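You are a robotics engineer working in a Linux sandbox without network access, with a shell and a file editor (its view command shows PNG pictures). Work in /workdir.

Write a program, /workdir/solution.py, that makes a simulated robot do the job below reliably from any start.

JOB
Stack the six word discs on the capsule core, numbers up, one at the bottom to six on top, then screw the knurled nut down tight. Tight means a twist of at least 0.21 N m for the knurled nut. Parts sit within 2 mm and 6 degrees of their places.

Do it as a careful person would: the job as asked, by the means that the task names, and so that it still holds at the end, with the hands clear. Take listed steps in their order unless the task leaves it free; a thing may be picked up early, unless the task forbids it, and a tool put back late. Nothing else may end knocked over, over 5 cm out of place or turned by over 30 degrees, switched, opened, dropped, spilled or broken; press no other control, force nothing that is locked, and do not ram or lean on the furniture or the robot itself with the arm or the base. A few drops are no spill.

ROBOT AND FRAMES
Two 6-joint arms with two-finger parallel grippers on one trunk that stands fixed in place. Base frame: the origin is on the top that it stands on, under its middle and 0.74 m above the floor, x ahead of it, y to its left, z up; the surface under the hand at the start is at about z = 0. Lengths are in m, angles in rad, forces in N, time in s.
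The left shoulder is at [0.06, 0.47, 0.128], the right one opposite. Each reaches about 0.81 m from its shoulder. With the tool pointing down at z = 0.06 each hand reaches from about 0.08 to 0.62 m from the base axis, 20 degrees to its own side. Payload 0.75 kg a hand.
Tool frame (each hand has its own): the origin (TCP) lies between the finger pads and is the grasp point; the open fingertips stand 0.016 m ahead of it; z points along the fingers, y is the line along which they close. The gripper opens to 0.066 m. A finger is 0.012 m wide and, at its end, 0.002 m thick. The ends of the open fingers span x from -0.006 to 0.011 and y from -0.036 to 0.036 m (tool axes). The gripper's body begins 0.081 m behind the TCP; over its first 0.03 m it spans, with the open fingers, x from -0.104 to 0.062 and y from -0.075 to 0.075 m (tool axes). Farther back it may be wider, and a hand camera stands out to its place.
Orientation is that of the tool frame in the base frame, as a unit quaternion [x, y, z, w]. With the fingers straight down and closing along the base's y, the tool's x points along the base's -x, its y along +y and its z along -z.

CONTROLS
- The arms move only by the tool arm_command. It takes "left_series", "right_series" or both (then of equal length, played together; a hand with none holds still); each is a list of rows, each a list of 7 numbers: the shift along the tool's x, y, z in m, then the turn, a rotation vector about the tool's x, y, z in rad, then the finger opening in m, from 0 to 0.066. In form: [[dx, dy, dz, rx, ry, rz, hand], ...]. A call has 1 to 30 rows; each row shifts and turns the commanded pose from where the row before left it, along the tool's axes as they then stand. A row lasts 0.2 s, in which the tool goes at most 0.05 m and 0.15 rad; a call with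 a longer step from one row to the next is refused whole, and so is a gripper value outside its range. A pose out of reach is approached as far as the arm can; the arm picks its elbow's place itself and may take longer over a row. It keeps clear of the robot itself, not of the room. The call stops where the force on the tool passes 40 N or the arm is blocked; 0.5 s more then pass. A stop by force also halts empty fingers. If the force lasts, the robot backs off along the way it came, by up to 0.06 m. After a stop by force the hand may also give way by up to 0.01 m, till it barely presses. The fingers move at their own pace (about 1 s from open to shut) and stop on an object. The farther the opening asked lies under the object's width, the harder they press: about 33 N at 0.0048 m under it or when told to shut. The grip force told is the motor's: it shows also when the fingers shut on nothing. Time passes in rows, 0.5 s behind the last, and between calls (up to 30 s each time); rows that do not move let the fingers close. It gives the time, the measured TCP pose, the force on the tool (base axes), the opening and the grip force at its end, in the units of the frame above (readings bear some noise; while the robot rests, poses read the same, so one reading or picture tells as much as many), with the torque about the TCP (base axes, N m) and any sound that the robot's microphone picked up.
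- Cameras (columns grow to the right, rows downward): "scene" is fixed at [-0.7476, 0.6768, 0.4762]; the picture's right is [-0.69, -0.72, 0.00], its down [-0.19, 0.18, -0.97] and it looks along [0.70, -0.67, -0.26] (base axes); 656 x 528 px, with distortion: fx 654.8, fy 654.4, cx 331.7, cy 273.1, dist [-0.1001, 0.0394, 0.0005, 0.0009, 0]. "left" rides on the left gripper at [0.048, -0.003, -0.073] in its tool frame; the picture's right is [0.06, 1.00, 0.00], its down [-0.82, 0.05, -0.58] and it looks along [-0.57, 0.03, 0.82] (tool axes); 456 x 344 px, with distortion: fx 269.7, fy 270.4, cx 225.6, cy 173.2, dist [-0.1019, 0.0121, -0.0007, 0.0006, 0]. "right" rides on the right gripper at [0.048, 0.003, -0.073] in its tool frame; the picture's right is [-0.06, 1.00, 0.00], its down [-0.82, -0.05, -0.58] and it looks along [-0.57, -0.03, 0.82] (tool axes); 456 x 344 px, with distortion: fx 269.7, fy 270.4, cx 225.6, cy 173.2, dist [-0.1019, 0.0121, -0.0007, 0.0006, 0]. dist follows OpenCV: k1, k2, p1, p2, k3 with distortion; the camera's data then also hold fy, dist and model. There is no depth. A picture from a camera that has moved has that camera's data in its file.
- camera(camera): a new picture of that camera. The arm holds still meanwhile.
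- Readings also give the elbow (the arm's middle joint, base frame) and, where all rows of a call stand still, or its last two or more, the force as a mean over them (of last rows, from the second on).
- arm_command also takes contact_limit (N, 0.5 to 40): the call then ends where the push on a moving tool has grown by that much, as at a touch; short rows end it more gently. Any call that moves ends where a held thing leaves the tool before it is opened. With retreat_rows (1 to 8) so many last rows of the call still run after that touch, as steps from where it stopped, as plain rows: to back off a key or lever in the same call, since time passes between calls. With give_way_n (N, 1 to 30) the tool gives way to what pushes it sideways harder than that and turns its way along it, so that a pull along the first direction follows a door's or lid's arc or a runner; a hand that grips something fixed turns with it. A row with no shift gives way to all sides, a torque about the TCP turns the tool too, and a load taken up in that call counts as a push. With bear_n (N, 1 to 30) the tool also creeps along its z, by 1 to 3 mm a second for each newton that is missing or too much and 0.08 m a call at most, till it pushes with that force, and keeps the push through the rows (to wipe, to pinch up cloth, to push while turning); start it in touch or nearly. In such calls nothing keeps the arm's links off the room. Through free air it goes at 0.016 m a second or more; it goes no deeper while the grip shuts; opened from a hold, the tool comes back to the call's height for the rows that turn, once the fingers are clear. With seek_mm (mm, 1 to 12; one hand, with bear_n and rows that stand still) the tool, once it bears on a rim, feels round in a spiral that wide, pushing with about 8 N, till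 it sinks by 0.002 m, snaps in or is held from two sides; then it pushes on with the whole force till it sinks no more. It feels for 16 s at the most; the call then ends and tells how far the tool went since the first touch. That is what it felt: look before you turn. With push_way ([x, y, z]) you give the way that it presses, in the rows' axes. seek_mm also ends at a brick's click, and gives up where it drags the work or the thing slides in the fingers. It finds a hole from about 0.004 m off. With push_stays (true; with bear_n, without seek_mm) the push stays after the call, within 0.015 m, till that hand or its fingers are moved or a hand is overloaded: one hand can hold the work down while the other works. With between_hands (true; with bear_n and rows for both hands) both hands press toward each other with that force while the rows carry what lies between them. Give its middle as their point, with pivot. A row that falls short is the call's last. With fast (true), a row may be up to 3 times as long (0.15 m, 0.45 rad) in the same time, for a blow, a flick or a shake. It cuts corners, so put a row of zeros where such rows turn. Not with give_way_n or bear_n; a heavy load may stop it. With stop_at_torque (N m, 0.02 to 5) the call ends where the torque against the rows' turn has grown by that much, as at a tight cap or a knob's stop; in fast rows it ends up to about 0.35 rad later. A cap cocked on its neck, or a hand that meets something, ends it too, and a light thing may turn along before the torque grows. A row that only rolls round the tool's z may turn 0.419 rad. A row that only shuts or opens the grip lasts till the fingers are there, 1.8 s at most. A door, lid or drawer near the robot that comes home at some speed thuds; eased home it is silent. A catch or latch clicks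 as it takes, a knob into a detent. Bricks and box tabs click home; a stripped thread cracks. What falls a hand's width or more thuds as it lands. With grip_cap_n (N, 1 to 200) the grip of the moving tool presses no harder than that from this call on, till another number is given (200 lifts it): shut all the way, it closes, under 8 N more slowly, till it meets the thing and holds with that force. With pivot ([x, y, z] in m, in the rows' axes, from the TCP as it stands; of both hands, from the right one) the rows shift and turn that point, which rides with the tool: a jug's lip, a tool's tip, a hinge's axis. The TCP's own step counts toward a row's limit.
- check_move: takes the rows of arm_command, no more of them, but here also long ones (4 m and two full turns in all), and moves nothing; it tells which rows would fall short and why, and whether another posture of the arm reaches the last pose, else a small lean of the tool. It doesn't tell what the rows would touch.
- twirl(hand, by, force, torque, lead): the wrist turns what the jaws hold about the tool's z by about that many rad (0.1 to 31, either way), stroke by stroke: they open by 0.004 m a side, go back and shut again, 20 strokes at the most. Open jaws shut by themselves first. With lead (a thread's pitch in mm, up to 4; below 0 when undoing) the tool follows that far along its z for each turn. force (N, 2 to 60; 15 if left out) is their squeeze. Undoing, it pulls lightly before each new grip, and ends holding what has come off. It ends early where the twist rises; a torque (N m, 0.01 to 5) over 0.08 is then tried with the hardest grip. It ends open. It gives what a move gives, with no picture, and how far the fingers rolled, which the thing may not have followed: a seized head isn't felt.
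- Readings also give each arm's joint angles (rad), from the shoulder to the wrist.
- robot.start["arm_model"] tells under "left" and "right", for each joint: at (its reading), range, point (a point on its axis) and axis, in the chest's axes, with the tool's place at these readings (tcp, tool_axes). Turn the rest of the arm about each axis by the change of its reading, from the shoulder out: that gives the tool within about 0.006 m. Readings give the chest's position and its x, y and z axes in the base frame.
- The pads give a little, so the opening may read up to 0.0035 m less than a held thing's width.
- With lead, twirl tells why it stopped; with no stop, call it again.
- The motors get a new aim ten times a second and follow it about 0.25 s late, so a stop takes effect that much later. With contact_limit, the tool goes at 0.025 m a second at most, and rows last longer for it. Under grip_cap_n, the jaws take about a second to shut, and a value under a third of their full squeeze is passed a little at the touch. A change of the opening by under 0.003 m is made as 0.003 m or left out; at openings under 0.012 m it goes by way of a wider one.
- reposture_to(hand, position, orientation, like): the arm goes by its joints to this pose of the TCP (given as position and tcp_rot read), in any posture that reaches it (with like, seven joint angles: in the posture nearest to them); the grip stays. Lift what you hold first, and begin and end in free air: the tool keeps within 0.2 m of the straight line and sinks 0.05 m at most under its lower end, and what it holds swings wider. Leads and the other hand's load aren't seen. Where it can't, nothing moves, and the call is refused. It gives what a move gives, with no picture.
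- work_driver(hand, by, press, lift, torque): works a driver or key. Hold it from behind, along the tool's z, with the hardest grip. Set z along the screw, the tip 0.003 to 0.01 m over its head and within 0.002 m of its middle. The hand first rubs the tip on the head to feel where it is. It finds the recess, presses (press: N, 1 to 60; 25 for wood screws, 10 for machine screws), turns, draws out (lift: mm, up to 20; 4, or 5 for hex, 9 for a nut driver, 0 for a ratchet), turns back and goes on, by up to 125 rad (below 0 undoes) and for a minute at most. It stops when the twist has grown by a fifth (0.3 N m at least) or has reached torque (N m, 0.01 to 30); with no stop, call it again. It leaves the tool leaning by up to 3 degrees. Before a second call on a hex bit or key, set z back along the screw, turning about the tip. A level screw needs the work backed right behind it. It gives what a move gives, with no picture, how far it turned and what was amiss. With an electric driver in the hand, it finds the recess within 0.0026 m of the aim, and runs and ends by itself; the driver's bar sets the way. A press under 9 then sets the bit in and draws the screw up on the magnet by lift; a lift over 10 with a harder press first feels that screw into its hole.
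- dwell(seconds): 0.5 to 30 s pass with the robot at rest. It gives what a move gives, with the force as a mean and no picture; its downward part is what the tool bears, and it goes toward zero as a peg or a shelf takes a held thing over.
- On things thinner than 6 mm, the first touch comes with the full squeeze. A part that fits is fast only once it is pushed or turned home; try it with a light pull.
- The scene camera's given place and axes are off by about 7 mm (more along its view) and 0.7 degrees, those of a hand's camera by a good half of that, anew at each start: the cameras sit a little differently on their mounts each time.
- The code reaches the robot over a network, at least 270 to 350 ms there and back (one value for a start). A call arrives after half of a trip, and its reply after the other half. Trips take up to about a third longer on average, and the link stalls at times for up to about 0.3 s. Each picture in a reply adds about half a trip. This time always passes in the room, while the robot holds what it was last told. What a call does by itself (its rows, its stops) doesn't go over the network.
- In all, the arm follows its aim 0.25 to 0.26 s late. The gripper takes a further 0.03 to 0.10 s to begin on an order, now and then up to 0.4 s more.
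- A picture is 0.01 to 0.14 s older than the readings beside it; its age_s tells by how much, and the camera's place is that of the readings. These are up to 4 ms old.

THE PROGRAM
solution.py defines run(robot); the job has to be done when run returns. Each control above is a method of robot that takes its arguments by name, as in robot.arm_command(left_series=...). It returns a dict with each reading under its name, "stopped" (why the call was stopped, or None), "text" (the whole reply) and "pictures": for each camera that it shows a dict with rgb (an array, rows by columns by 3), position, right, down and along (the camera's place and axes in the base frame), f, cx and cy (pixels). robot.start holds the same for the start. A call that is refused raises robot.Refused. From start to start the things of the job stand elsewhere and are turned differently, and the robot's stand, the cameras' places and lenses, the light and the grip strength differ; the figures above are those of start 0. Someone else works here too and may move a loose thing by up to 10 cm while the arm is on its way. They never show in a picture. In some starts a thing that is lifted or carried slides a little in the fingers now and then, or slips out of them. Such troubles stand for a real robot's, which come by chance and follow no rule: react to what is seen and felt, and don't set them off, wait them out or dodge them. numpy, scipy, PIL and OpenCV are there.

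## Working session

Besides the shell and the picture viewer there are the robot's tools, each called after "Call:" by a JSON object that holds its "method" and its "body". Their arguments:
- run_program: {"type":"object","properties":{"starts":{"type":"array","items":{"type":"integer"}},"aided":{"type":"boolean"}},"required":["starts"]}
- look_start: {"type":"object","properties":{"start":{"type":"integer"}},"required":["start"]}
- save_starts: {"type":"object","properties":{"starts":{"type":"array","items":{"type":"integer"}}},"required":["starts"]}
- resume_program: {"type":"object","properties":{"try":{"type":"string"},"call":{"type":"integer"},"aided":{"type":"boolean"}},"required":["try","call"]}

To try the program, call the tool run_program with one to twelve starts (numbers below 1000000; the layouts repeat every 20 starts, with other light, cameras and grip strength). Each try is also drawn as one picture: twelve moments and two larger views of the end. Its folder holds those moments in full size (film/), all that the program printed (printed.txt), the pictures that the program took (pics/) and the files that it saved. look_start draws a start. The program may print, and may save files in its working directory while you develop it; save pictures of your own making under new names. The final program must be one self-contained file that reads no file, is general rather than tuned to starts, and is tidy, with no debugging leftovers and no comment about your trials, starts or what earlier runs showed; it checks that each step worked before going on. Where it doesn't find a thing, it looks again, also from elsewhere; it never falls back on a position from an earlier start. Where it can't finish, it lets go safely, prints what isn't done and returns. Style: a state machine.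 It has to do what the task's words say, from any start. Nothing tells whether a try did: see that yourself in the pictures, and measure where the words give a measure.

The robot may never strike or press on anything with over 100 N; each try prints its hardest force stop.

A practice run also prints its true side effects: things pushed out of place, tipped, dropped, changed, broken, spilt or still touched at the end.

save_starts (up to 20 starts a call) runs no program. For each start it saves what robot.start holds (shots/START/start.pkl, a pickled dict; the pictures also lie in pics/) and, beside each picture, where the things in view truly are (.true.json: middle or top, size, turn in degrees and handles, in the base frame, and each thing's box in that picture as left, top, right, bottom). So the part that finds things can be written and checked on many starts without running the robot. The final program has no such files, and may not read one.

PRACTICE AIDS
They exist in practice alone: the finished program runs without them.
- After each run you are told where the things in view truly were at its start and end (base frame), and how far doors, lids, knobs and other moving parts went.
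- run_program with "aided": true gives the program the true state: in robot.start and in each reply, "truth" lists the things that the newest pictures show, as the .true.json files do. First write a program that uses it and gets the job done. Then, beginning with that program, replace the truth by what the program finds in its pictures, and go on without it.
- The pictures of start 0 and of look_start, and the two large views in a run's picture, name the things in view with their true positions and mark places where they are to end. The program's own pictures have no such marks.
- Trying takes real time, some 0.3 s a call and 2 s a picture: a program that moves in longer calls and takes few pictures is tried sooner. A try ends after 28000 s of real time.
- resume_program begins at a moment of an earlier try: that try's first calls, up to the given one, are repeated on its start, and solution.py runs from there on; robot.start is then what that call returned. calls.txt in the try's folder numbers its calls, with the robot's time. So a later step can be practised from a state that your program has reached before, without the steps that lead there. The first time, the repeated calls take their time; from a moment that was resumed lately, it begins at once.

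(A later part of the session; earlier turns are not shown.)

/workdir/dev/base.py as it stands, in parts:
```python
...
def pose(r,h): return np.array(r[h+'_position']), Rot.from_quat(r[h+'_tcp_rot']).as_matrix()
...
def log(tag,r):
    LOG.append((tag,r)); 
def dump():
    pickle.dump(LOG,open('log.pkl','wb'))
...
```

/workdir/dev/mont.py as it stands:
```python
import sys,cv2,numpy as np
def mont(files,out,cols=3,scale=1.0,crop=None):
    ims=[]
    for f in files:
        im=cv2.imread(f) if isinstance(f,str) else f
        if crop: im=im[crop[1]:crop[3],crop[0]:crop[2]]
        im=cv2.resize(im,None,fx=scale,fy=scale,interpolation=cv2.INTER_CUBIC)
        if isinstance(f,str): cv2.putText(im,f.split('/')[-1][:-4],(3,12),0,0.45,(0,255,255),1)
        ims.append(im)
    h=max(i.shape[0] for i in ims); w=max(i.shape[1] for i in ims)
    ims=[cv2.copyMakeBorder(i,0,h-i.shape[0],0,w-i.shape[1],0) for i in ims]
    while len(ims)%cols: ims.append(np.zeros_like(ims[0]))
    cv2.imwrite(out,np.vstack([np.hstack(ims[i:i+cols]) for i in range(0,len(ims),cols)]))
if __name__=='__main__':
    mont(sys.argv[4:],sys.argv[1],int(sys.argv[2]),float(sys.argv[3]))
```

```bash
cd /workdir; sed -n 1,52p runs/004_start13/printed.txt | cut -c1-130; python3 -c "
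import sys,pickle; sys.path.insert(0,'dev')
from mont import *
L=pickle.load(open('runs/004_start13/log.pkl','rb'))
ims=[r['pictures']['left']['rgb'][:,:,::-1] for t,r in L if t=='wide'][::2]+[r['pictures']['left']['rgb'][:,:,::-1] for t,r in L if t=='core'][1::2]+[r['pictures']['left']['rgb'][:,:,::-1] for t,r in L if t=='step'][:1]
mont(ims,'dev/m.png',4,0.75)
"
```

```text
GO right [ 0.25 -0.3   0.22] err [ 2.5  1.  -0.1] [ 0.7  0.1 -0.3] None F [3.9, 3.8, 1.5] gap 0.0661 0.0
GO left [0.169 0.091 0.17 ] err [ 0.2  5.1 -1.6] [ 0.5  0.  -0.2] None F [-1.9, 5.1, -1.0] gap 0.0661 0.1
GO left [0.1965 0.091  0.12  ] err [-0.1 -0.1  3.7] [-0.2 -0.2  0. ] None F [-0.2, -1.1, 2.5] gap 0.0661 0.0
GO left [0.1832 0.1299 0.17  ] err [ 1.1 -2.8 -5.3] [ 0.4 -0.3  0.1] None F [3.2, -6.9, -0.2] gap 0.0661 0.0
GO left [0.2042 0.1122 0.12  ] err [-0.3 -0.3  3.4] [-0.  -0.5  0.1] None F [-0.6, -1.5, 2.3] gap 0.0661 0.1
GO left [0.219  0.1506 0.17  ] err [-0.7 -0.9 -7.2] [1.1 0.1 0.1] None F [2.0, -4.4, -1.2] gap 0.0661 0.1
GO left [0.2238 0.1235 0.12  ] err [2.3 0.9 3.1] [ 0.2 -0.3  0.2] None F [0.7, 0.4, 1.5] gap 0.0661 0.0
GO left [0.2597 0.1434 0.17  ] err [ -0.3   0.2 -10.7] [1.5 0.4 0.2] None F [0.4, -0.9, -3.8] gap 0.0661 0.1
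GO left [0.246  0.1196 0.12  ] err [ 1.8 -0.1  3.4] [-0.1 -0.6 -0.3] None F [1.1, -1.1, 2.3] gap 0.0661 0.0
GO left [0.2864 0.1117 0.17  ] err [-1.4  0.7 -1.6] [ 0.3 -0.3 -0.1] None F [-4.5, 6.4, -2.0] gap 0.0661 0.1
GO left [0.2605 0.1023 0.12  ] err [2.9 0.  3.3] [-0.  -0.5 -0.2] None F [1.4, -0.7, 3.2] gap 0.0661 0.0
['stopped', 'text', 'taken', 'truth', 'pictures', 'last']
GO left [0.275 0.05  0.11 ] err [ 1.1  3.5 -1.7] [ 0.3 -0.3 -0.1] None F [-3.6, 6.7, -2.4] gap 0.0661 0.1
GO left [0.285 0.05  0.075] err [ 0.7 -1.1  2.4] [-0.1 -0.5  0. ] None F [-0.2, -0.2, 2.4] gap 0.0661 0.2
GO left [0.275 0.05  0.11 ] err [  1.9   2.8 -14.7] [ 1.8  0.5 -0.3] None F [-0.3, 0.4, -4.2] gap 0.0661 0.1
GO left [0.285 0.05  0.075] err [ 0.3 -1.5  2.9] [ 0.  -0.4 -0.1] None F [0.1, -0.9, 2.4] gap 0.0661 0.1
GO left [0.275 0.05  0.11 ] err [  1.7   2.7 -15.4] [ 1.9  0.5 -0.4] None F [0.9, -1.0, -4.7] gap 0.0661 0.0
GO left [0.285 0.05  0.075] err [-0.3 -2.5  1.9] [ 0.1 -0.3 -0.3] None F [0.8, -0.7, 3.5] gap 0.0661 0.0
GO left [0.275 0.05  0.11 ] err [  1.8   0.3 -10.5] [1.5 0.2 0.1] None F [4.5, -7.5, 0.2] gap 0.0661 0.1
GO left [0.285 0.05  0.075] err [ 0.7 -1.1  2.6] [ 0.3 -0.6 -0.1] None F [0.1, -0.7, 2.6] gap 0.0661 0.1
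GO left [0.275 0.05  0.11 ] err [ 2.   0.  -8.6] [ 1.2  0.5 -0.2] None F [3.4, -7.4, -0.7] gap 0.0661 0.0
GO left [0.285 0.05  0.075] err [ 0.9 -0.9  2.8] [ 0.  -0.2 -0.3] None F [-0.1, -1.8, 2.1] gap 0.0661 0.1
GO left [0.275 0.05  0.11 ] err [-0.7  1.  -1.2] [ 0.3 -0.3 -0.6] None F [-3.8, 7.6, -1.7] gap 0.0661 0.0
GO left [0.285 0.05  0.075] err [ 0.8 -1.3  3.2] [ 0.  -0.3 -0.2] None F [0.4, -1.2, 2.3] gap 0.0661 0.1
GO left [0.275 0.05  0.11 ] err [  1.8   2.3 -14.3] [1.8 0.5 0. ] None F [0.4, -0.7, -4.2] gap 0.0661 0.1
GO left [0.285 0.05  0.075] err [ 0.4 -1.9  2.9] [ 0.2 -0.3  0. ] None F [0.7, -1.2, 3.1] gap 0.0661 0.1
GO left [0.275 0.05  0.11 ] err [  1.2   2.5 -15. ] [ 1.8  0.6 -0. ] None F [0.3, -0.9, -4.1] gap 0.0661 0.1
GO left [0.285 0.05  0.075] err [-0.4 -1.6  2.9] [ 0.  -0.3 -0. ] None F [1.3, -0.8, 2.7] gap 0.0661 0.1
GO left [0.275 0.05  0.11 ] err [-0.4 -0.5 -9. ] [ 1.3  0.2 -0.1] None F [3.7, -8.2, -0.7] gap 0.0661 0.0
GO left [0.285 0.05  0.075] err [ 0.6 -1.1  3.2] [ 0.1 -0.4 -0. ] None F [0.3, -1.8, 3.1] gap 0.0661 0.0
GO left [0.255 0.05  0.12 ] err [ 1.2  1.9 -1.8] [0.3 0.2 0.3] None F [-3.0, 7.9, -1.9] gap 0.0661 0.1
GO left [0.174 0.162 0.12 ] err [ 1.6 -0.3 -4.3] [ 1.1 -0.1  0.4] None F [1.7, -6.9, 0.4] gap 0.0661 0.2
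GO left [0.174 0.162 0.1  ] err [ 1.4 -0.8  3.2] [-0.1 -0.2 -0. ] None F [-0.2, -0.6, 3.0] gap 0.0661 0.0
GO left [0.176 0.162 0.1  ] err [ 0.3 -0.4  1.7] [-0.1 -0.2 -0. ] None F [-0.8, 0.2, 1.9] gap 0.0661 0.0
GO left [0.178 0.162 0.1  ] err [-0.3  0.2  0.9] [ 0.  -0.2 -0. ] None F [-0.6, 1.4, 1.4] gap 0.0661 0.0
GO left [0.18  0.162 0.1  ] err [-0.4  0.9 -0.5] [ 0.2 -0.1 -0. ] None F [-0.9, 1.8, 1.1] gap 0.0661 0.0
GO left [0.182 0.162 0.1  ] err [-1.2  1.5 -0.7] [ 0.2 -0.1 -0. ] None F [-1.0, 1.9, 1.3] gap 0.0661 0.1
GO left [0.184 0.162 0.1  ] err [-1.1  2.  -1.2] [ 0.3 -0.1 -0. ] None F [-2.7, 4.2, -0.7] gap 0.0661 0.1
GO left [0.182 0.162 0.1  ] err [ 1.1  1.7 -1.1] [ 0.2 -0.1  0.1] None F [-0.9, 3.6, 0.2] gap 0.0661 0.1
GO left [0.18  0.162 0.1  ] err [ 2.6  1.2 -1.1] [ 0.2 -0.1  0.1] None F [0.3, 1.9, -0.6] gap 0.0661 0.1
GO left [0.178 0.162 0.1  ] err [ 2.6  0.4 -1. ] [ 0.2 -0.1  0.1] None F [1.1, -0.1, 0.3] gap 0.0661 0.1
GO left [0.176 0.162 0.1  ] err [ 2.5 -0.2 -0.9] [ 0.2 -0.1 -0. ] None F [1.0, -2.3, 2.1] gap 0.0661 0.0
GO left [0.174 0.162 0.1  ] err [ 2.5 -0.8 -1.2] [ 0.3 -0.2  0.1] None F [1.0, -2.3, 1.2] gap 0.0661 0.0
GO left [0.172 0.162 0.1  ] err [ 2.5 -0.5 -2.2] [ 0.4 -0.2  0.1] None F [1.5, -3.9, 1.8] gap 0.0661 0.0
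GO left [0.17  0.162 0.1  ] err [ 2.4 -0.5 -2.5] [ 0.6 -0.1  0.1] None F [3.1, -4.4, 0.0] gap 0.0661 0.1
GO left [0.172 0.162 0.1  ] err [ 0.2 -0.4 -2.6] [ 0.6 -0.1  0. ] None F [0.1, -3.5, 0.0] gap 0.0661 0.1
GO left [0.174 0.162 0.1  ] err [-0.4 -0.2 -2.7] [ 0.6 -0.1  0.1] None F [-0.4, -1.3, -0.5] gap 0.0661 0.1
GO left [0.174 0.164 0.1  ] err [ 0.5 -1.5 -2.6] [ 0.6 -0.1  0. ] None F [1.4, -4.9, -0.2] gap 0.0661 0.0
GO left [0.174 0.166 0.1  ] err [ 0.3 -1.3 -3.9] [ 0.8 -0.  -0. ] None F [1.4, -6.9, 0.1] gap 0.0661 0.0
GO left [0.174 0.168 0.1  ] err [ 0.6 -1.1 -4. ] [ 0.8 -0.  -0. ] None F [1.7, -6.8, -0.1] gap 0.0661 0.1
GO left [0.174 0.17  0.1  ] err [ 0.2 -0.8 -4.3] [ 0.8 -0.  -0. ] None F [1.8, -6.7, -1.1] gap 0.0661 0.0
GO left [0.174 0.172 0.1  ] err [ 0.2 -0.7 -4.3] [ 0.8 -0.  -0. ] None F [1.0, -6.6, -0.2] gap 0.0661 0.1
```

View /workdir/dev/m.png

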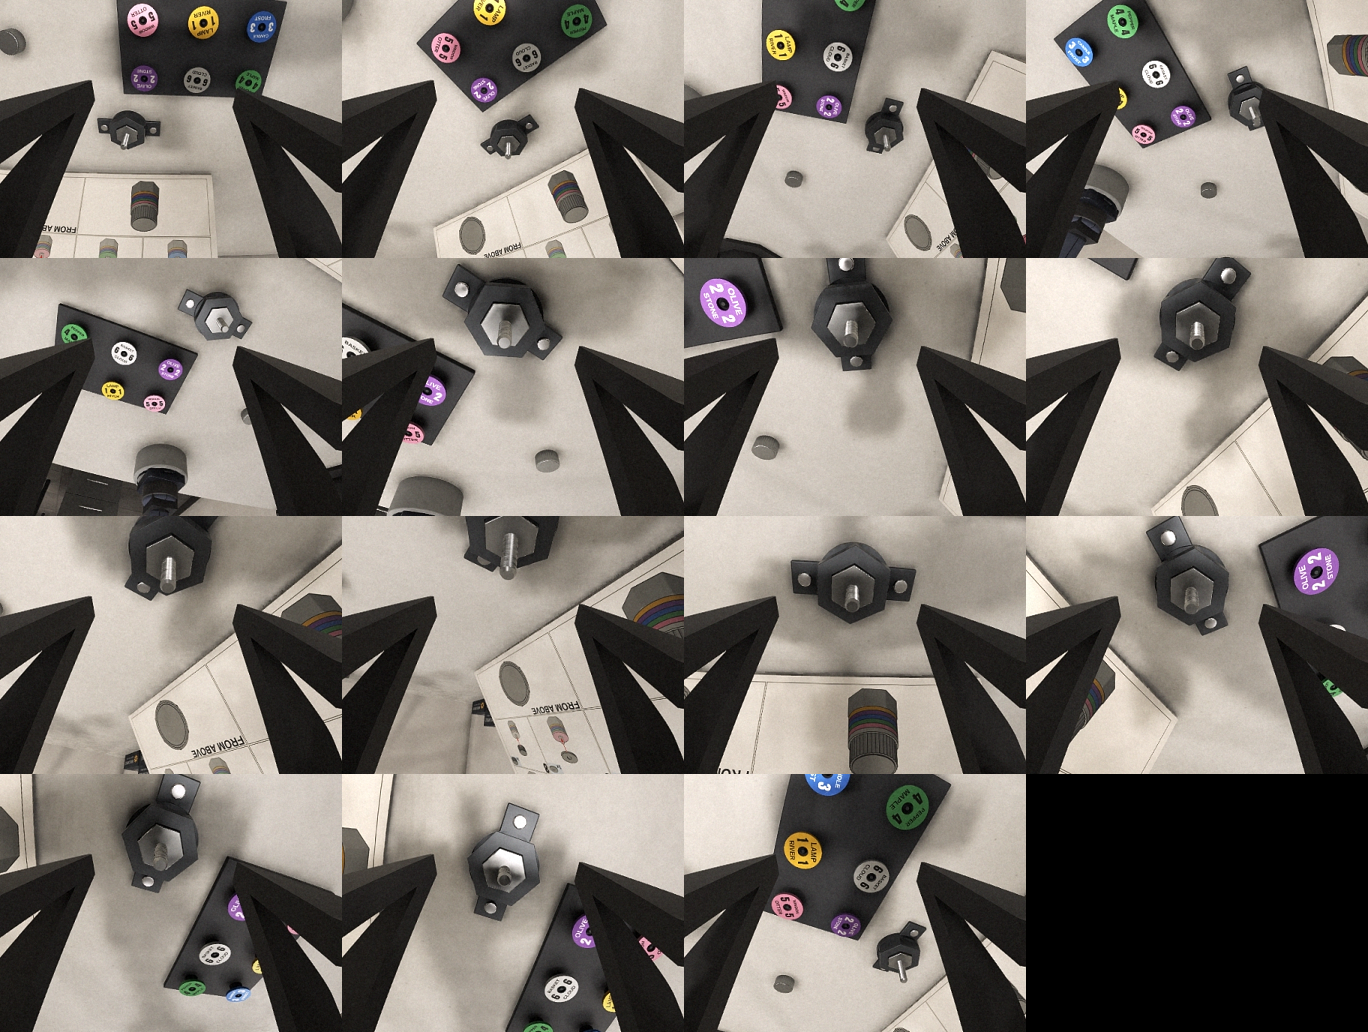

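```bash
cd /workdir; cat > dev/kin.py <<'E'
import numpy as np
from scipy.spatial.transform import Rotation as Rot
J=[0,1,3,4,5,6]
class Kin:
    def __init__(s,start,h):
        m=start['arm_model'][h]; c=np.array(start['chest position'])
        s.at=np.array(m['at'])[J]; s.pt=np.array(m['point'])[J]+c; s.ax=np.array(m['axis'])[J]
        s.ax/=np.linalg.norm(s.ax,axis=1)[:,None]
        s.p=np.array(m['tcp'])+c; s.R=Rot.from_matrix(np.array(m['tool_axes']).T).as_matrix()
    def fk(s,q,jac=False):
        R=np.eye(3);t=np.zeros(3);A=[];P=[]
        for i in range(6):
            A.append(R@s.ax[i]);P.append(R@s.pt[i]+t)
            r=Rot.from_rotvec(s.ax[i]*(q[i]-s.at[i])).as_matrix()
            t=t+R@(s.pt[i]-r@s.pt[i]);R=R@r
        p=R@s.p+t;R=R@s.R
        if jac: return p,R,np.array([np.r_[np.cross(a,p-x),a] for a,x in zip(A,P)]).T
        return p,R
    def ik(s,p,R,q):
        q=np.array(q,float)
        for _ in range(30):
            a,B,Jm=s.fk(q,True)
            e=np.r_[p-a,Rot.from_matrix(R@B.T).as_rotvec()]
            d=np.linalg.solve(Jm,e); q+=d*min(1,0.3/max(1e-9,abs(d).max()))
            if abs(d).max()<1e-7:break
        return q
E
cat > dev/a1.py <<'E'
import sys,pickle; sys.path.insert(0,'dev')
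from base import *; from kin import *
L=pickle.load(open('runs/004_start13/log.pkl','rb'))
k=Kin(L[0][1],'left'); prev=None
for t,r in L[2:]:
    if t!='go': continue
    q=np.array(r['left_joint angles'])[J]; p,R=pose(r,'left')
    qr=k.ik(p,R,q); qc=k.ik(*r['cmd'],q)
    if prev is not None: print(np.round((k.fk(q)[0]-p)*1000,1),'dcmd',np.round((qc-prev[0])*1000).astype(int),'dq',np.round((qr-prev[1])*1000).astype(int),'err',np.round((qr-qc)*1000,1))
    prev=qc,qr
E
python3 dev/a1.py | cut -d']' -f2-
```

```text
 dcmd [ -66   65   82    0 -147  -66] dq [ -61   69   60    0 -141  -57] err [ 1.5 -6.6 -3.6 -2.5  5.1  2.3]
 dcmd [  -2 -171   53    0  118 -700] dq [   0 -148   55   -5  104 -695] err [ 3.3 16.2 -2.  -6.8 -9.3  6.8]
 dcmd [ -36  118   20    0 -138  -36] dq [ -34   96   17   -1 -123  -33] err [ 4.9 -5.4 -4.7 -7.7  6.2  9.4]
 dcmd [ -78 -134   -1   -1  135 -776] dq [ -77 -110    6    0  126 -775] err [ 6.8 18.1  2.5 -7.2 -2.1 10.7]
 dcmd [  20  126   11    0 -137   20] dq [  10  106    1    1 -124   12] err [-3.2 -2.2 -7.9 -6.6 10.8  2.8]
 dcmd [-107  -42 -116    0  158 -805] dq [-100  -18 -101    0  144 -800] err [ 3.9 22.1  7.6 -6.6 -3.8  7.9]
 dcmd [  61   84   59    0 -143   61] dq [  57   58   46   -2 -135   52] err [ 0.2 -4.1 -6.2 -8.6  4.5 -1.6]
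 dcmd [ -76   51 -243    0  191 -774] dq [ -71   53 -228    1  182 -767] err [ 5.1 -2.8  9.4 -7.1 -5.1  4.7]
 dcmd [  64   18  145    0 -163   64] dq [  56   19  126    0 -151   56] err [-2.8 -1.5 -9.3 -7.2  6.3 -4.1]
 dcmd [  26  183 -247    0   64  201] dq [  26  179 -223    0   51  202] err [-2.6 -5.8 15.2 -6.9 -6.8 -2.7]
 dcmd [-19  48  42   0 -90 -19] dq [-13  52  21   0 -82 -11] err [ 2.7 -2.  -5.  -7.2  1.3  5.2]
 dcmd [ 19 -48 -42   0  91 891] dq [ 13 -17 -34   0  89 879] err [-3.3 29.1  3.4 -7.3 -0.2 -6.8]
 dcmd [-19  48  42   0 -90 -19] dq [-12  19  28   0 -82  -8] err [  3.7   0.  -10.2  -7.    7.5   3.4]
 dcmd [ 19 -48 -42   1  90 717] dq [ 12 -18 -28   0  82 705] err [-2.7 30.3  3.9 -7.5 -1.1 -8.2]
 dcmd [-19  48  42   0 -90 -19] dq [-11  22  24   2 -81  -8] err [  5.3   4.  -13.4  -5.8   8.1   2.6]
 dcmd [  25 -210  233  -18 -284   33] dq [  19 -187  239  -22 -287   36] err [ -0.1  27.   -7.5 -10.    5.4   5.5]
 dcmd [-21  57  39   6 -96 -23] dq [-16  30  37   2 -93 -19] err [  4.4   0.2  -9.6 -14.1   9.1   8.9]
 dcmd [  28 -177  205  -46 -288   61] dq [  19 -153  205  -26 -289   40] err [ -4.9  23.8  -9.5   5.5   8.4 -12.5]
 dcmd [ -24   70   34   14 -105  -30] dq [ -20   44   36   10 -105  -25] err [-0.9 -1.9 -7.8  1.1  8.4 -7.2]
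 dcmd [  10  212 -553   44  863 1024] dq [  15  213 -539   35  852 1027] err [ 3.8 -1.4  6.5 -8.3 -2.4 -4.4]
 dcmd [-19  48  42   0 -90 -19] dq [-20  50  24   3 -79 -15] err [  2.   -0.2 -10.9  -5.5   8.2  -0.3]
 dcmd [  19  -49  -41    0   89 1066] dq [  14  -18  -30   -1   83 1065] err [-2.9 30.1  0.4 -6.6  1.8 -1.3]
 dcmd [-19  48  42   0 -90 -19] dq [-12  22  26   0 -79 -12] err [  3.6   3.3 -15.6  -6.3  12.5   5.5]
 dcmd [ 19 -49 -41  -1  90 804] dq [ 12 -22 -22   1  77 796] err [-2.8 29.7  3.6 -4.5 -0.2 -2.6]
 dcmd [-19  48  42   0 -90 -19] dq [-11  18  28  -1 -82 -11] err [ 4.5 -0.3 -9.6 -5.6  7.9  5.4]
 dcmd [  -7 -207  227   73 -274  -40] dq [  -7 -184  231   70 -277  -39] err [ 4.4 22.6 -6.1 -9.1  4.9  6.4]
 dcmd [-21  58  38  12 -94 -33] dq [-22  33  35  12 -91 -32] err [ 3.  -2.  -8.3 -9.4  7.3  7.1]
 dcmd [   85    63  -281   -84   471 -1354] dq [   78    66  -269   -75   464 -1360] err [-4.3  1.5  3.8  0.4  1.   0.6]
 dcmd [   80  -426   591    -1  -164 -1490] dq [   85  -409   581    -9  -160 -1481] err [ 0.2 18.7 -6.7 -7.9  5.3  9.5]
 dcmd [  0  27  41   0 -67   0] dq [ -2   5  39   5 -65 -11] err [-1.8 -2.8 -8.4 -2.5  7.9 -1.6]
 dcmd [-6  2 -3  0  0 -6] dq [-3  2  3  0 -5 -3] err [ 0.9 -3.  -2.6 -2.5  2.3  1.1]
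 dcmd [-6  2 -3  0  0 -6] dq [-4  3  0 -1  0 -4] err [ 2.3 -2.5 -0.3 -3.1  2.2  2.8]
 dcmd [-6  2 -3  0  0 -6] dq [-6  4  1 -1 -2 -6] err [ 2.2 -0.9  3.  -3.7  0.2  2.9]
 dcmd [-6  2 -3  0  0 -6] dq [-4  0  1  0 -1 -4] err [ 3.7 -3.2  6.5 -3.7 -1.1  4.4]
 dcmd [-6  2 -3  0  1 -6] dq [-6  3 -2 -1  2 -6] err [ 3.2 -2.1  7.1 -4.3  0.   4.2]
 dcmd [ 6 -2  3  0 -1  6] dq [-1 -1  1  1 -3  2] err [-3.  -0.6  4.8 -3.7 -2.   0.5]
 dcmd [ 6 -2  3  0  0  6] dq [ 2  1 -1  0  0  2] err [-6.6  2.4  1.1 -3.7 -1.3 -3.1]
 dcmd [ 6 -2  3  0  0  6] dq [7 0 0 0 0 6] err [-5.8  4.5 -1.8 -3.7 -0.5 -2.3]
 dcmd [ 6 -2  3  0  0  6] dq [ 7 -1  1  0  0  4] err [-4.9  5.9 -3.9 -3.7  0.2 -4.2]
 dcmd [ 6 -2  3  0  0  6] dq [ 7  1  0 -2  0 11] err [-3.3  8.8 -6.2 -5.5  0.9  1. ]
 dcmd [ 6 -2  3  0  0  6] dq [ 6  0  3 -1 -1  6] err [-3.3 11.1 -5.3 -6.   0.5  1.2]
 dcmd [ 6 -2  3  0  0  6] dq [6 0 1 0 2 6] err [-2.8 13.1 -6.6 -6.5  2.6  1.9]
 dcmd [-6  2 -3  0  0 -6] dq [ 0  0  1  0  0 -1] err [ 3.4 10.7 -3.3 -6.5  1.7  7. ]
 dcmd [-6  2 -3  0  0 -6] dq [-4  1 -1  0  0 -3] err [ 4.9  9.6 -1.6 -6.5  1.1  9.7]
 dcmd [-2 -6  7  0 -1 -2] dq [-3 -1  1  0  0 -4] err [ 3.8 14.1 -7.5 -6.6  2.4  7.4]
 dcmd [-2 -6  7  0 -1 -2] dq [-2 -2  7  1 -1 -4] err [ 3.8 18.  -7.2 -5.9  2.7  5.5]
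 dcmd [-2 -6  7  0 -1 -2] dq [-3 -6  7  0 -2 -3] err [ 2.8 17.9 -6.7 -5.9  2.1  4.5]
 dcmd [-2 -6  7  0 -1 -2] dq [-1 -7  9  0 -2 -1] err [ 3.6 17.1 -4.5 -6.   0.7  5.4]
 dcmd [-2 -6  7  0 -1 -2] dq [-2 -6  7  0 -1 -2] err [ 3.6 16.9 -4.  -6.   0.5  5.4]
 dcmd [ 2  6 -7  0  1  2] dq [ 0 -1  1  0  0  0] err [ 1.1 10.6  3.4 -6.  -0.6  2.9]
 dcmd [ 2  6 -7  0  1  2] dq [ 0  1 -1  0  0  0] err [-1.1  5.3  9.3 -6.  -1.2  0.6]
 dcmd [ 2  6 -7  0  1  2] dq [ 0 -1 -7  0  1  3] err [-3.6 -1.1  8.8 -6.1 -1.5  1. ]
 dcmd [ 2  6 -7  0  1  2] dq [ 1  4 -5  1 -1  1] err [-4.8 -3.3 10.2 -5.5 -3.6 -0.5]
 dcmd [ 2  6 -7  0  1  2] dq [ 2  6 -9 -1  1  2] err [-5.1 -3.3  8.5 -6.7 -3.4 -0.3]
 dcmd [ 2  6 -7  0  1  2] dq [ 1  6 -9  0  3  1] err [-6.1 -3.2  6.9 -6.7 -1.9 -1.3]
 dcmd [ 2  6 -7  0  1  2] dq [ 5  8 -8  0  0  5] err [-3.  -1.1  6.1 -6.7 -3.3  1.9]
 dcmd [-2 -6  7  0 -1 -2] dq [ 0  0 -1  0  0  0] err [-0.7  5.1 -1.8 -6.7 -1.5  4.1]
 dcmd [-2 -6  7  0 -1 -2] dq [-1  0  3  1  1 -1] err [ 0.6 11.2 -5.5 -6.   0.5  5.1]
 dcmd [ 0 -3 -4  0  7  0] dq [ 0 -1  1  0 -1  0] err [ 0.6 13.3 -0.3 -6.  -6.8  5.1]
 dcmd [ 0 -3 -4  0  7  0] dq [ 0 -1  1  0  7 -1] err [ 0.2 15.   4.7 -5.8 -6.3  4.6]
 dcmd [ 0 -3 -4  0  7  0] dq [ 0  0 -1  0  9  0] err [ 0.2 17.5  7.3 -5.7 -4.2  4.6]
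 dcmd [ 0 -3 -4  0  7  0] dq [ 0 -3 -2 -1  8  1] err [ 0.7 17.3  9.  -6.2 -2.9  5.2]
 dcmd [ 0 -3 -4  0  7  0] dq [ 0 -2 -5  0  7  0] err [ 0.7 18.   7.8 -6.2 -2.4  5.1]
 dcmd [ 0  3  4  0 -7  0] dq [ 0 -2  0  1 -2 -1] err [ 0.3 13.7  4.2 -5.6  2.8  4.5]
 dcmd [ 0  3  4  0 -7  0] dq [ 0 -1  1  0 -7  0] err [ 0.   9.6  0.9 -5.8  2.9  4.3]
 dcmd [ 0  3  4  0 -7  0] dq [ 1  1 -1 -1 -4  1] err [ 0.8  7.9 -4.3 -6.5  5.5  5.4]
 dcmd [ 0  3  4  0 -7  0] dq [-1  0  1  1 -7 -1] err [-0.1  4.8 -6.9 -5.4  5.5  4.1]
 dcmd [ 0  3  4  0 -7  0] dq [ 0  1  1  1 -5  0] err [-0.   3.2 -9.3 -4.9  6.8  3.9]
 dcmd [ 0  3  4  0 -7  0] dq [ -1  -2   7  -1 -10   0] err [-0.6 -1.5 -6.3 -5.6  4.   3.7]
 dcmd [ 0  3  4  0 -7  0] dq [ 1  2  5 -1 -9  1] err [ 0.2 -2.3 -5.3 -6.9  2.2  5.1]
 dcmd [ 0 -3 -4  0  7  0] dq [-1  1  0  1  1 -1] err [-0.5  1.4 -1.4 -5.6 -3.9  3.9]
 dcmd [ 0 -3 -4  0  7  0] dq [ 1  1  0 -1  5  1] err [ 0.2  5.6  2.1 -6.7 -5.9  5. ]
```

```bash
cd /workdir; cat > dev/vis.py <<'E'
import numpy as np, cv2
from scipy.spatial.transform import Rotation as Rot
from scipy.optimize import least_squares
class View:
    def __init__(s,pic):
        s.rgb=np.asarray(pic['rgb']); s.img=s.rgb.astype(np.float32)
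        s.K=np.array([[pic['f'],0,pic['cx']],[0,pic.get('fy',pic['f']),pic['cy']],[0,0,1.]])
        s.dist=np.array(pic.get('dist',np.zeros(5)),float)
        s.p=np.array(pic['position'],float)
        s.R=Rot.from_matrix(np.array([pic['right'],pic['down'],pic['along']]).T).as_matrix()
    def pix(s,P):
        x=P[...,0]/P[...,2];y=P[...,1]/P[...,2];r=x*x+y*y;k1,k2,p1,p2,k3=s.dist
        g=1+r*(k1+r*(k2+r*k3))
        u=x*g+2*p1*x*y+p2*(r+2*x*x);v=y*g+p1*(r+2*y*y)+2*p2*x*y
        return np.stack([s.K[0,0]*u+s.K[0,2],s.K[1,1]*v+s.K[1,2]],-1)
    def rays(s,px):
        n=cv2.undistortPoints(np.asarray(px,float).reshape(-1,1,2),s.K,s.dist).reshape(-1,2)
        return np.c_[n,np.ones(len(n))]
    def proj(s,P,pose=None):
        p,R=pose or (s.p,s.R)
        return s.pix((np.asarray(P)-p)@R)
    def sample(s,px,img=None):
        px=px.astype(np.float32)
        return cv2.remap(s.img if img is None else img,px[...,0],px[...,1],cv2.INTER_LINEAR,borderMode=cv2.BORDER_REPLICATE)
def ring(c,r,n=60):
    a=np.arange(n)*2*np.pi/n
    return np.asarray(c)+r*np.c_[np.cos(a),np.sin(a),0*a]
E
cat > dev/a2.py <<'E'
import sys,pickle; sys.path.insert(0,'dev')
from base import *; from vis import *
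L=pickle.load(open('runs/004_start13/log.pkl','rb'))
yaw=np.radians(-88); c=np.array([0.174,0.132,0.02])
Rz=Rot.from_euler('z',yaw).as_matrix()
D=c+np.array([[0,-.03,0],[.06,.03,0],[-.06,-.03,0],[-.06,.03,0],[.06,-.03,0],[0,.03,0]])@Rz.T
print(D)
def blobs(v):
    g=cv2.GaussianBlur(v.img,(0,0),0.7).max(2)
    m=(g>95).astype(np.uint8)
    cs,_=cv2.findContours(m,cv2.RETR_LIST,cv2.CHAIN_APPROX_NONE);out=[]
    for c in cs:
        if not 60<len(c)<400: continue
        e=cv2.fitEllipse(c);A=cv2.contourArea(c)
        if abs(A/(np.pi/4*e[1][0]*e[1][1])-1)<0.02 and min(e[1])>20 and cv2.contourArea(cv2.convexHull(c))<1.06*A: out.append(e)
    return out
def rim(v,pose,c,r=0.015,w=3):
    P=ring(c,r,72);px=v.proj(P,pose);n=v.proj(ring(c,r*1.01,72),pose)-px;n/=np.linalg.norm(n,axis=1)[:,None]
    s=np.arange(-w,w+.01,.25);S=v.sample(px[:,None]+s[None,:,None]*n[:,None]).sum(2)
    g=-(S[:,4:]-S[:,:-4]);ss=s[2:-2];k=g.argmax(1);ok=(g.max(1)>40)&(k>0)&(k<len(ss)-1)
    G=np.clip(g-0.6*g.max(1)[:,None],0,None)*(abs(ss[None]-ss[k][:,None])<1.5);off=(G*ss).sum(1)/(G.sum(1)+1e-9)
    ok&=(px[:,0]>4)&(px[:,0]<452)&(px[:,1]>4)&(px[:,1]<340)
    return P[ok],(px+off[:,None]*n)[ok],n[ok]
def app(x,pose): return pose[0]+x[:3],Rot.from_rotvec(x[3:6]).as_matrix()@pose[1]
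def pnp(v):
    B=blobs(v); pp=v.proj(D); pairs=[]
    for e in B:
        d=np.linalg.norm(pp-np.array(e[0]),axis=1)
        if d.min()<40: pairs.append((d.argmin(),e[0]))
    if len(pairs)<3: return None
    I=[p[0] for p in pairs];U=np.array([p[1] for p in pairs]);pose=(v.p,v.R)
    x=least_squares(lambda x:np.r_[(v.proj(D[I],app(x,pose))-U).ravel(),x[:3]*30,x[3:]*5],np.zeros(6)).x;pose=app(x,pose)
    for it in range(3):
        E=[rim(v,pose,D[i]) for i in I];P,U,N=[np.vstack([e[k] for e in E]) for k in range(3)]
        r=least_squares(lambda x:((v.proj(P,app(x,pose))-U)*N).sum(1)+x[6],np.zeros(7),loss='soft_l1',f_scale=.3);pose=app(r.x,pose)
    return pose,len(I),r.x[6],np.std(r.fun)
if __name__=='__main__':
  out={}
  for i,(t,r) in enumerate(L):
    if t in('wide','step','core'):
        v=View(r['pictures']['left']);z=pnp(v)
        if z is None: continue
        (p,R),n,b,sd=z; tp,tR=pose(r['last'],'left'); out[i]=(p,R)
        tcp=p+R@v.R.T@(tp-v.p)
        print(t,n,'bias %.2f sd %.2f'%(b,sd),'read',np.round(tp*1000,1),'cam err',np.round((p-v.p)*1000,1),'tcp err',np.round((tcp-tp)*1000,1),'rot',np.round(np.degrees(Rot.from_matrix(R@v.R.T).as_rotvec()),2))
  pickle.dump(out,open('dev/pnp4.pkl','wb'))
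E
python3 dev/a2.py
```

```text
[[0.144  0.131  0.02  ]
 [0.2061 0.0731 0.02  ]
 [0.1419 0.1909 0.02  ]
 [0.2019 0.193  0.02  ]
 [0.1461 0.071  0.02  ]
 [0.204  0.133  0.02  ]]
wide 4 bias 0.13 sd 0.13 read [169.2  96.1 168.4] cam err [ 3.   2.8 -1. ] tcp err [ 1.7  3.2 -1.8] rot [-0.22  0.92  0.92]
wide 4 bias 0.11 sd 0.17 read [184.3 127.1 164.7] cam err [ 2.9 -0.8 -1.5] tcp err [ 2.4 -0.8 -1.8] rot [-0.55  0.73  0.96]
wide 3 bias 0.16 sd 0.20 read [203.9 111.9 123.4] cam err [ 3.8 -1.2 -1.4] tcp err [ 3.3 -1.  -1.8] rot [-0.43  0.88  1.08]
wide 3 bias 0.13 sd 0.34 read [218.3 149.7 162.8] cam err [ 0.7 -2.8 -2.2] tcp err [ 0.6 -3.7 -1.6] rot [-0.82  0.72  1.03]
wide 3 bias 0.13 sd 0.12 read [226.1 124.4 123.1] cam err [ 0.9 -3.7 -1.7] tcp err [ 1.  -4.1 -1.4] rot [-0.5   0.56  1.1 ]
wide 3 bias 0.13 sd 0.36 read [259.4 143.6 159.3] cam err [-3.7 -3.5 -1.8] tcp err [-3.4 -5.  -0.9] rot [-0.96  0.3   0.96]
wide 3 bias 0.06 sd 0.22 read [263.4 102.3 123.3] cam err [-5.  -1.8 -2.6] tcp err [-5.7 -3.8 -1.6] rot [-0.94  0.88  1.07]
```

```bash
cd /workdir; python3 - <<'E'
import re
s=open('dev/a2.py').read()
a=s.index('def blobs');b=s.index('def rim')
s=s[:a]+'''def blobs(v):
    g=cv2.GaussianBlur(v.img,(0,0),0.7).max(2);out=[]
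    for th in (140,110,90,75,65):
      m=(g>th).astype(np.uint8)
      cs,_=cv2.findContours(m,cv2.RETR_LIST,cv2.CHAIN_APPROX_NONE)
      for c in cs:
        if not 60<len(c)<400: continue
        e=cv2.fitEllipse(c);A=cv2.contourArea(c)
        if abs(A/(np.pi/4*e[1][0]*e[1][1])-1)<0.02 and min(e[1])>22 and cv2.contourArea(cv2.convexHull(c))<1.08*A and all(np.hypot(e[0][0]-o[0][0],e[0][1]-o[0][1])>10 for o in out): out.append(e)
    return out
'''+s[b:]
s=s.replace("d.min()<40","d.min()<30")
open('dev/a2.py','w').write(s)
E
python3 dev/a2.py
```

```text
[[0.144  0.131  0.02  ]
 [0.2061 0.0731 0.02  ]
 [0.1419 0.1909 0.02  ]
 [0.2019 0.193  0.02  ]
 [0.1461 0.071  0.02  ]
 [0.204  0.133  0.02  ]]
wide 5 bias 0.12 sd 0.27 read [169.2  96.1 168.4] cam err [ 3.   2.9 -1. ] tcp err [ 1.7  3.3 -1.7] rot [-0.26  0.93  0.91]
wide 3 bias 0.12 sd 0.13 read [196.4  90.9 123.7] cam err [ 3.2  2.6 -1.3] tcp err [ 2.  3. -2.] rot [-0.36  0.91  1.05]
wide 4 bias 0.11 sd 0.17 read [184.3 127.1 164.7] cam err [ 2.9 -0.8 -1.5] tcp err [ 2.4 -0.8 -1.8] rot [-0.55  0.74  0.96]
wide 3 bias 0.16 sd 0.20 read [203.9 111.9 123.4] cam err [ 3.8 -1.1 -1.4] tcp err [ 3.3 -1.  -1.8] rot [-0.43  0.89  1.08]
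wide 3 bias 0.13 sd 0.34 read [218.3 149.7 162.8] cam err [ 0.7 -2.8 -2.2] tcp err [ 0.6 -3.7 -1.7] rot [-0.81  0.73  1.02]
wide 3 bias 0.14 sd 0.12 read [226.1 124.4 123.1] cam err [ 0.9 -3.7 -1.7] tcp err [ 1.1 -4.1 -1.4] rot [-0.5   0.56  1.1 ]
wide 3 bias 0.13 sd 0.36 read [259.4 143.6 159.3] cam err [-3.8 -3.4 -1.7] tcp err [-3.4 -5.  -0.9] rot [-0.96  0.29  0.97]
wide 3 bias 0.06 sd 0.22 read [263.4 102.3 123.3] cam err [-5.  -1.8 -2.6] tcp err [-5.7 -3.8 -1.6] rot [-0.94  0.88  1.07]
step 3 bias 0.15 sd 0.14 read [175.4 161.2 103.2] cam err [ 1.7 -2.9 -2.1] tcp err [ 1.7 -3.4 -1.8] rot [-0.66  0.75  1.21]
step 3 bias 0.15 sd 0.14 read [176.3 161.6 101.7] cam err [ 1.6 -3.3 -2.2] tcp err [ 1.7 -3.6 -1.9] rot [-0.6   0.63  1.22]
step 3 bias 0.16 sd 0.14 read [177.7 162.2 100.9] cam err [ 1.9 -2.8 -2.3] tcp err [ 1.8 -3.3 -2. ] rot [-0.73  0.84  1.15]
step 3 bias 0.17 sd 0.14 read [179.6 162.9  99.5] cam err [ 1.6 -2.8 -2.3] tcp err [ 1.6 -3.4 -2. ] rot [-0.76  0.67  1.2 ]
step 3 bias 0.15 sd 0.14 read [180.8 163.5  99.3] cam err [ 2.1 -2.5 -2.2] tcp err [ 1.9 -3.2 -1.8] rot [-0.82  0.83  1.17]
step 3 bias 0.13 sd 0.23 read [182.9 164.   98.8] cam err [ 1.7 -3.  -2.2] tcp err [ 1.7 -3.4 -1.9] rot [-0.65  0.72  1.25]
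step 3 bias 0.14 sd 0.22 read [183.1 163.7  98.9] cam err [ 1.8 -2.8 -2.2] tcp err [ 1.8 -3.3 -1.9] rot [-0.73  0.75  1.23]
step 3 bias 0.17 sd 0.20 read [182.6 163.2  98.9] cam err [ 1.6 -2.6 -2.3] tcp err [ 1.6 -3.2 -2. ] rot [-0.78  0.76  1.17]
step 3 bias 0.18 sd 0.13 read [180.6 162.4  99. ] cam err [ 1.8 -2.9 -2.4] tcp err [ 1.8 -3.4 -2. ] rot [-0.73  0.69  1.18]
step 3 bias 0.14 sd 0.13 read [178.5 161.8  99.1] cam err [ 1.6 -2.9 -2.4] tcp err [ 1.7 -3.4 -2.1] rot [-0.74  0.69  1.21]
step 3 bias 0.14 sd 0.14 read [176.5 161.2  98.8] cam err [ 1.9 -3.  -2.2] tcp err [ 1.8 -3.4 -2. ] rot [-0.62  0.82  1.22]
step 3 bias 0.13 sd 0.16 read [174.5 161.5  97.8] cam err [ 2.1 -3.  -2.2] tcp err [ 1.9 -3.5 -2. ] rot [-0.68  0.84  1.21]
step 3 bias 0.14 sd 0.16 read [172.4 161.5  97.5] cam err [ 1.7 -3.2 -2.1] tcp err [ 1.7 -3.5 -1.9] rot [-0.57  0.75  1.24]
step 3 bias 0.14 sd 0.16 read [172.2 161.6  97.4] cam err [ 2.  -3.2 -2.1] tcp err [ 1.8 -3.5 -2. ] rot [-0.53  0.82  1.24]
step 3 bias 0.11 sd 0.15 read [173.6 161.8  97.3] cam err [ 2.3 -2.8 -2.3] tcp err [ 2.  -3.3 -2.1] rot [-0.7   0.93  1.2 ]
step 3 bias 0.11 sd 0.16 read [174.5 162.5  97.4] cam err [ 1.9 -3.  -2.3] tcp err [ 1.8 -3.4 -2.1] rot [-0.63  0.83  1.2 ]
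step 3 bias 0.17 sd 0.18 read [174.3 164.7  96.1] cam err [ 1.8 -2.9 -2.3] tcp err [ 1.7 -3.4 -2. ] rot [-0.73  0.78  1.2 ]
step 3 bias 0.12 sd 0.15 read [174.6 166.9  96. ] cam err [ 1.8 -2.7 -2.5] tcp err [ 1.8 -3.3 -2.2] rot [-0.77  0.67  1.21]
step 3 bias 0.13 sd 0.14 read [174.2 169.2  95.7] cam err [ 2.1 -2.3 -2.6] tcp err [ 1.8 -2.9 -2.3] rot [-0.79  0.86  1.19]
step 3 bias 0.12 sd 0.15 read [174.2 171.3  95.7] cam err [ 2.3 -2.8 -2.5] tcp err [ 2.1 -3.4 -2.2] rot [-0.72  0.9   1.18]
step 3 bias 0.13 sd 0.15 read [174.2 171.5  95.7] cam err [ 2.2 -2.8 -2.5] tcp err [ 2.  -3.4 -2.2] rot [-0.73  0.88  1.19]
step 3 bias 0.13 sd 0.16 read [174.3 171.3  95.8] cam err [ 2.2 -2.9 -2.5] tcp err [ 2.  -3.4 -2.3] rot [-0.73  0.87  1.15]
step 3 bias 0.15 sd 0.15 read [175.2 169.2  98. ] cam err [ 2.1 -2.6 -2.4] tcp err [ 2.  -3.2 -2.1] rot [-0.76  0.82  1.16]
step 3 bias 0.16 sd 0.15 read [175.5 167.3  98.3] cam err [ 2.3 -3.2 -2.2] tcp err [ 2.  -3.5 -2.1] rot [-0.59  0.89  1.21]
step 3 bias 0.09 sd 0.16 read [176.  164.9  98.8] cam err [ 2.4 -3.1 -2. ] tcp err [ 2.1 -3.4 -1.9] rot [-0.58  0.92  1.22]
step 3 bias 0.12 sd 0.15 read [176.4 162.8  99.2] cam err [ 2.3 -2.9 -2.2] tcp err [ 2.  -3.3 -2. ] rot [-0.7   0.92  1.2 ]
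step 3 bias 0.15 sd 0.13 read [175.6 160.   98.7] cam err [ 1.7 -2.9 -2.4] tcp err [ 1.7 -3.4 -2.1] rot [-0.71  0.75  1.19]
step 3 bias 0.14 sd 0.14 read [175.6 159.8  98.8] cam err [ 1.9 -3.  -2.3] tcp err [ 1.8 -3.5 -2. ] rot [-0.69  0.81  1.19]
step 3 bias 0.15 sd 0.14 read [175.3 161.   97.8] cam err [ 2.  -2.9 -2.4] tcp err [ 1.9 -3.4 -2.2] rot [-0.68  0.82  1.22]
step 3 bias 0.13 sd 0.13 read [175.2 161.3  97.7] cam err [ 2.3 -2.8 -2.4] tcp err [ 2.  -3.3 -2.2] rot [-0.71  0.89  1.18]
step 3 bias 0.12 sd 0.16 read [174.7 163.   97.8] cam err [ 2.2 -3.2 -2.1] tcp err [ 2.  -3.4 -2. ] rot [-0.54  0.83  1.23]
step 3 bias 0.14 sd 0.14 read [174.2 164.2  98.3] cam err [ 1.9 -3.1 -2. ] tcp err [ 1.8 -3.4 -1.8] rot [-0.59  0.77  1.23]
step 3 bias 0.17 sd 0.18 read [173.9 164.9  99.9] cam err [ 1.7 -3.  -2.1] tcp err [ 1.7 -3.3 -1.9] rot [-0.59  0.73  1.23]
step 3 bias 0.10 sd 0.15 read [174.  164.6 102. ] cam err [ 1.8 -3.1 -2.1] tcp err [ 1.6 -3.4 -1.9] rot [-0.55  0.85  1.24]
step 3 bias 0.13 sd 0.17 read [174.1 164.4 102.4] cam err [ 2.3 -2.8 -2.1] tcp err [ 1.9 -3.3 -1.9] rot [-0.63  0.96  1.15]
step 3 bias 0.09 sd 0.15 read [174.6 163.4 102.6] cam err [ 2.  -3.3 -2.2] tcp err [ 1.8 -3.6 -2. ] rot [-0.6   0.82  1.21]
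step 3 bias 0.17 sd 0.16 read [174.9 162.2 102.6] cam err [ 2.1 -2.8 -2. ] tcp err [ 2.  -3.3 -1.8] rot [-0.7   0.83  1.19]
step 3 bias 0.16 sd 0.13 read [175.3 161.4 102.3] cam err [ 1.6 -2.7 -2.2] tcp err [ 1.7 -3.2 -1.9] rot [-0.7   0.68  1.22]
step 3 bias 0.15 sd 0.13 read [175.4 160.8 101.5] cam err [ 1.3 -3.  -2.3] tcp err [ 1.5 -3.5 -2. ] rot [-0.69  0.65  1.2 ]
step 3 bias 0.15 sd 0.14 read [175.6 161.2 100.2] cam err [ 2.  -2.7 -2.3] tcp err [ 1.9 -3.2 -2. ] rot [-0.72  0.79  1.19]
step 3 bias 0.15 sd 0.14 read [175.6 161.1  98.2] cam err [ 1.8 -2.9 -2.2] tcp err [ 1.8 -3.4 -1.9] rot [-0.71  0.75  1.21]
step 3 bias 0.16 sd 0.14 read [175.5 161.3  97.9] cam err [ 1.9 -2.7 -2.2] tcp err [ 1.8 -3.3 -1.9] rot [-0.76  0.82  1.2 ]
step 3 bias 0.12 sd 0.14 read [175.2 162.1  97.6] cam err [ 1.8 -3.4 -2. ] tcp err [ 1.8 -3.8 -1.8] rot [-0.61  0.76  1.25]
```

```bash
cd /workdir; python3 -c "
import sys,pickle; sys.path.insert(0,'dev')
from mont import *
L=pickle.load(open('runs/004_start13/log.pkl','rb'))
C=[r['pictures']['left']['rgb'][:,:,::-1] for t,r in L if t=='core']
g=lambda x:(255*(x/255.)**0.55).astype('uint8')
mont([g(C[1][0:170,120:320]),g(C[6][0:170,130:330]),g(C[8][0:170,130:330]),g(C[17][30:200,120:320])],'dev/m.png',2,3.3)
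"
```

```text
(no output)
```

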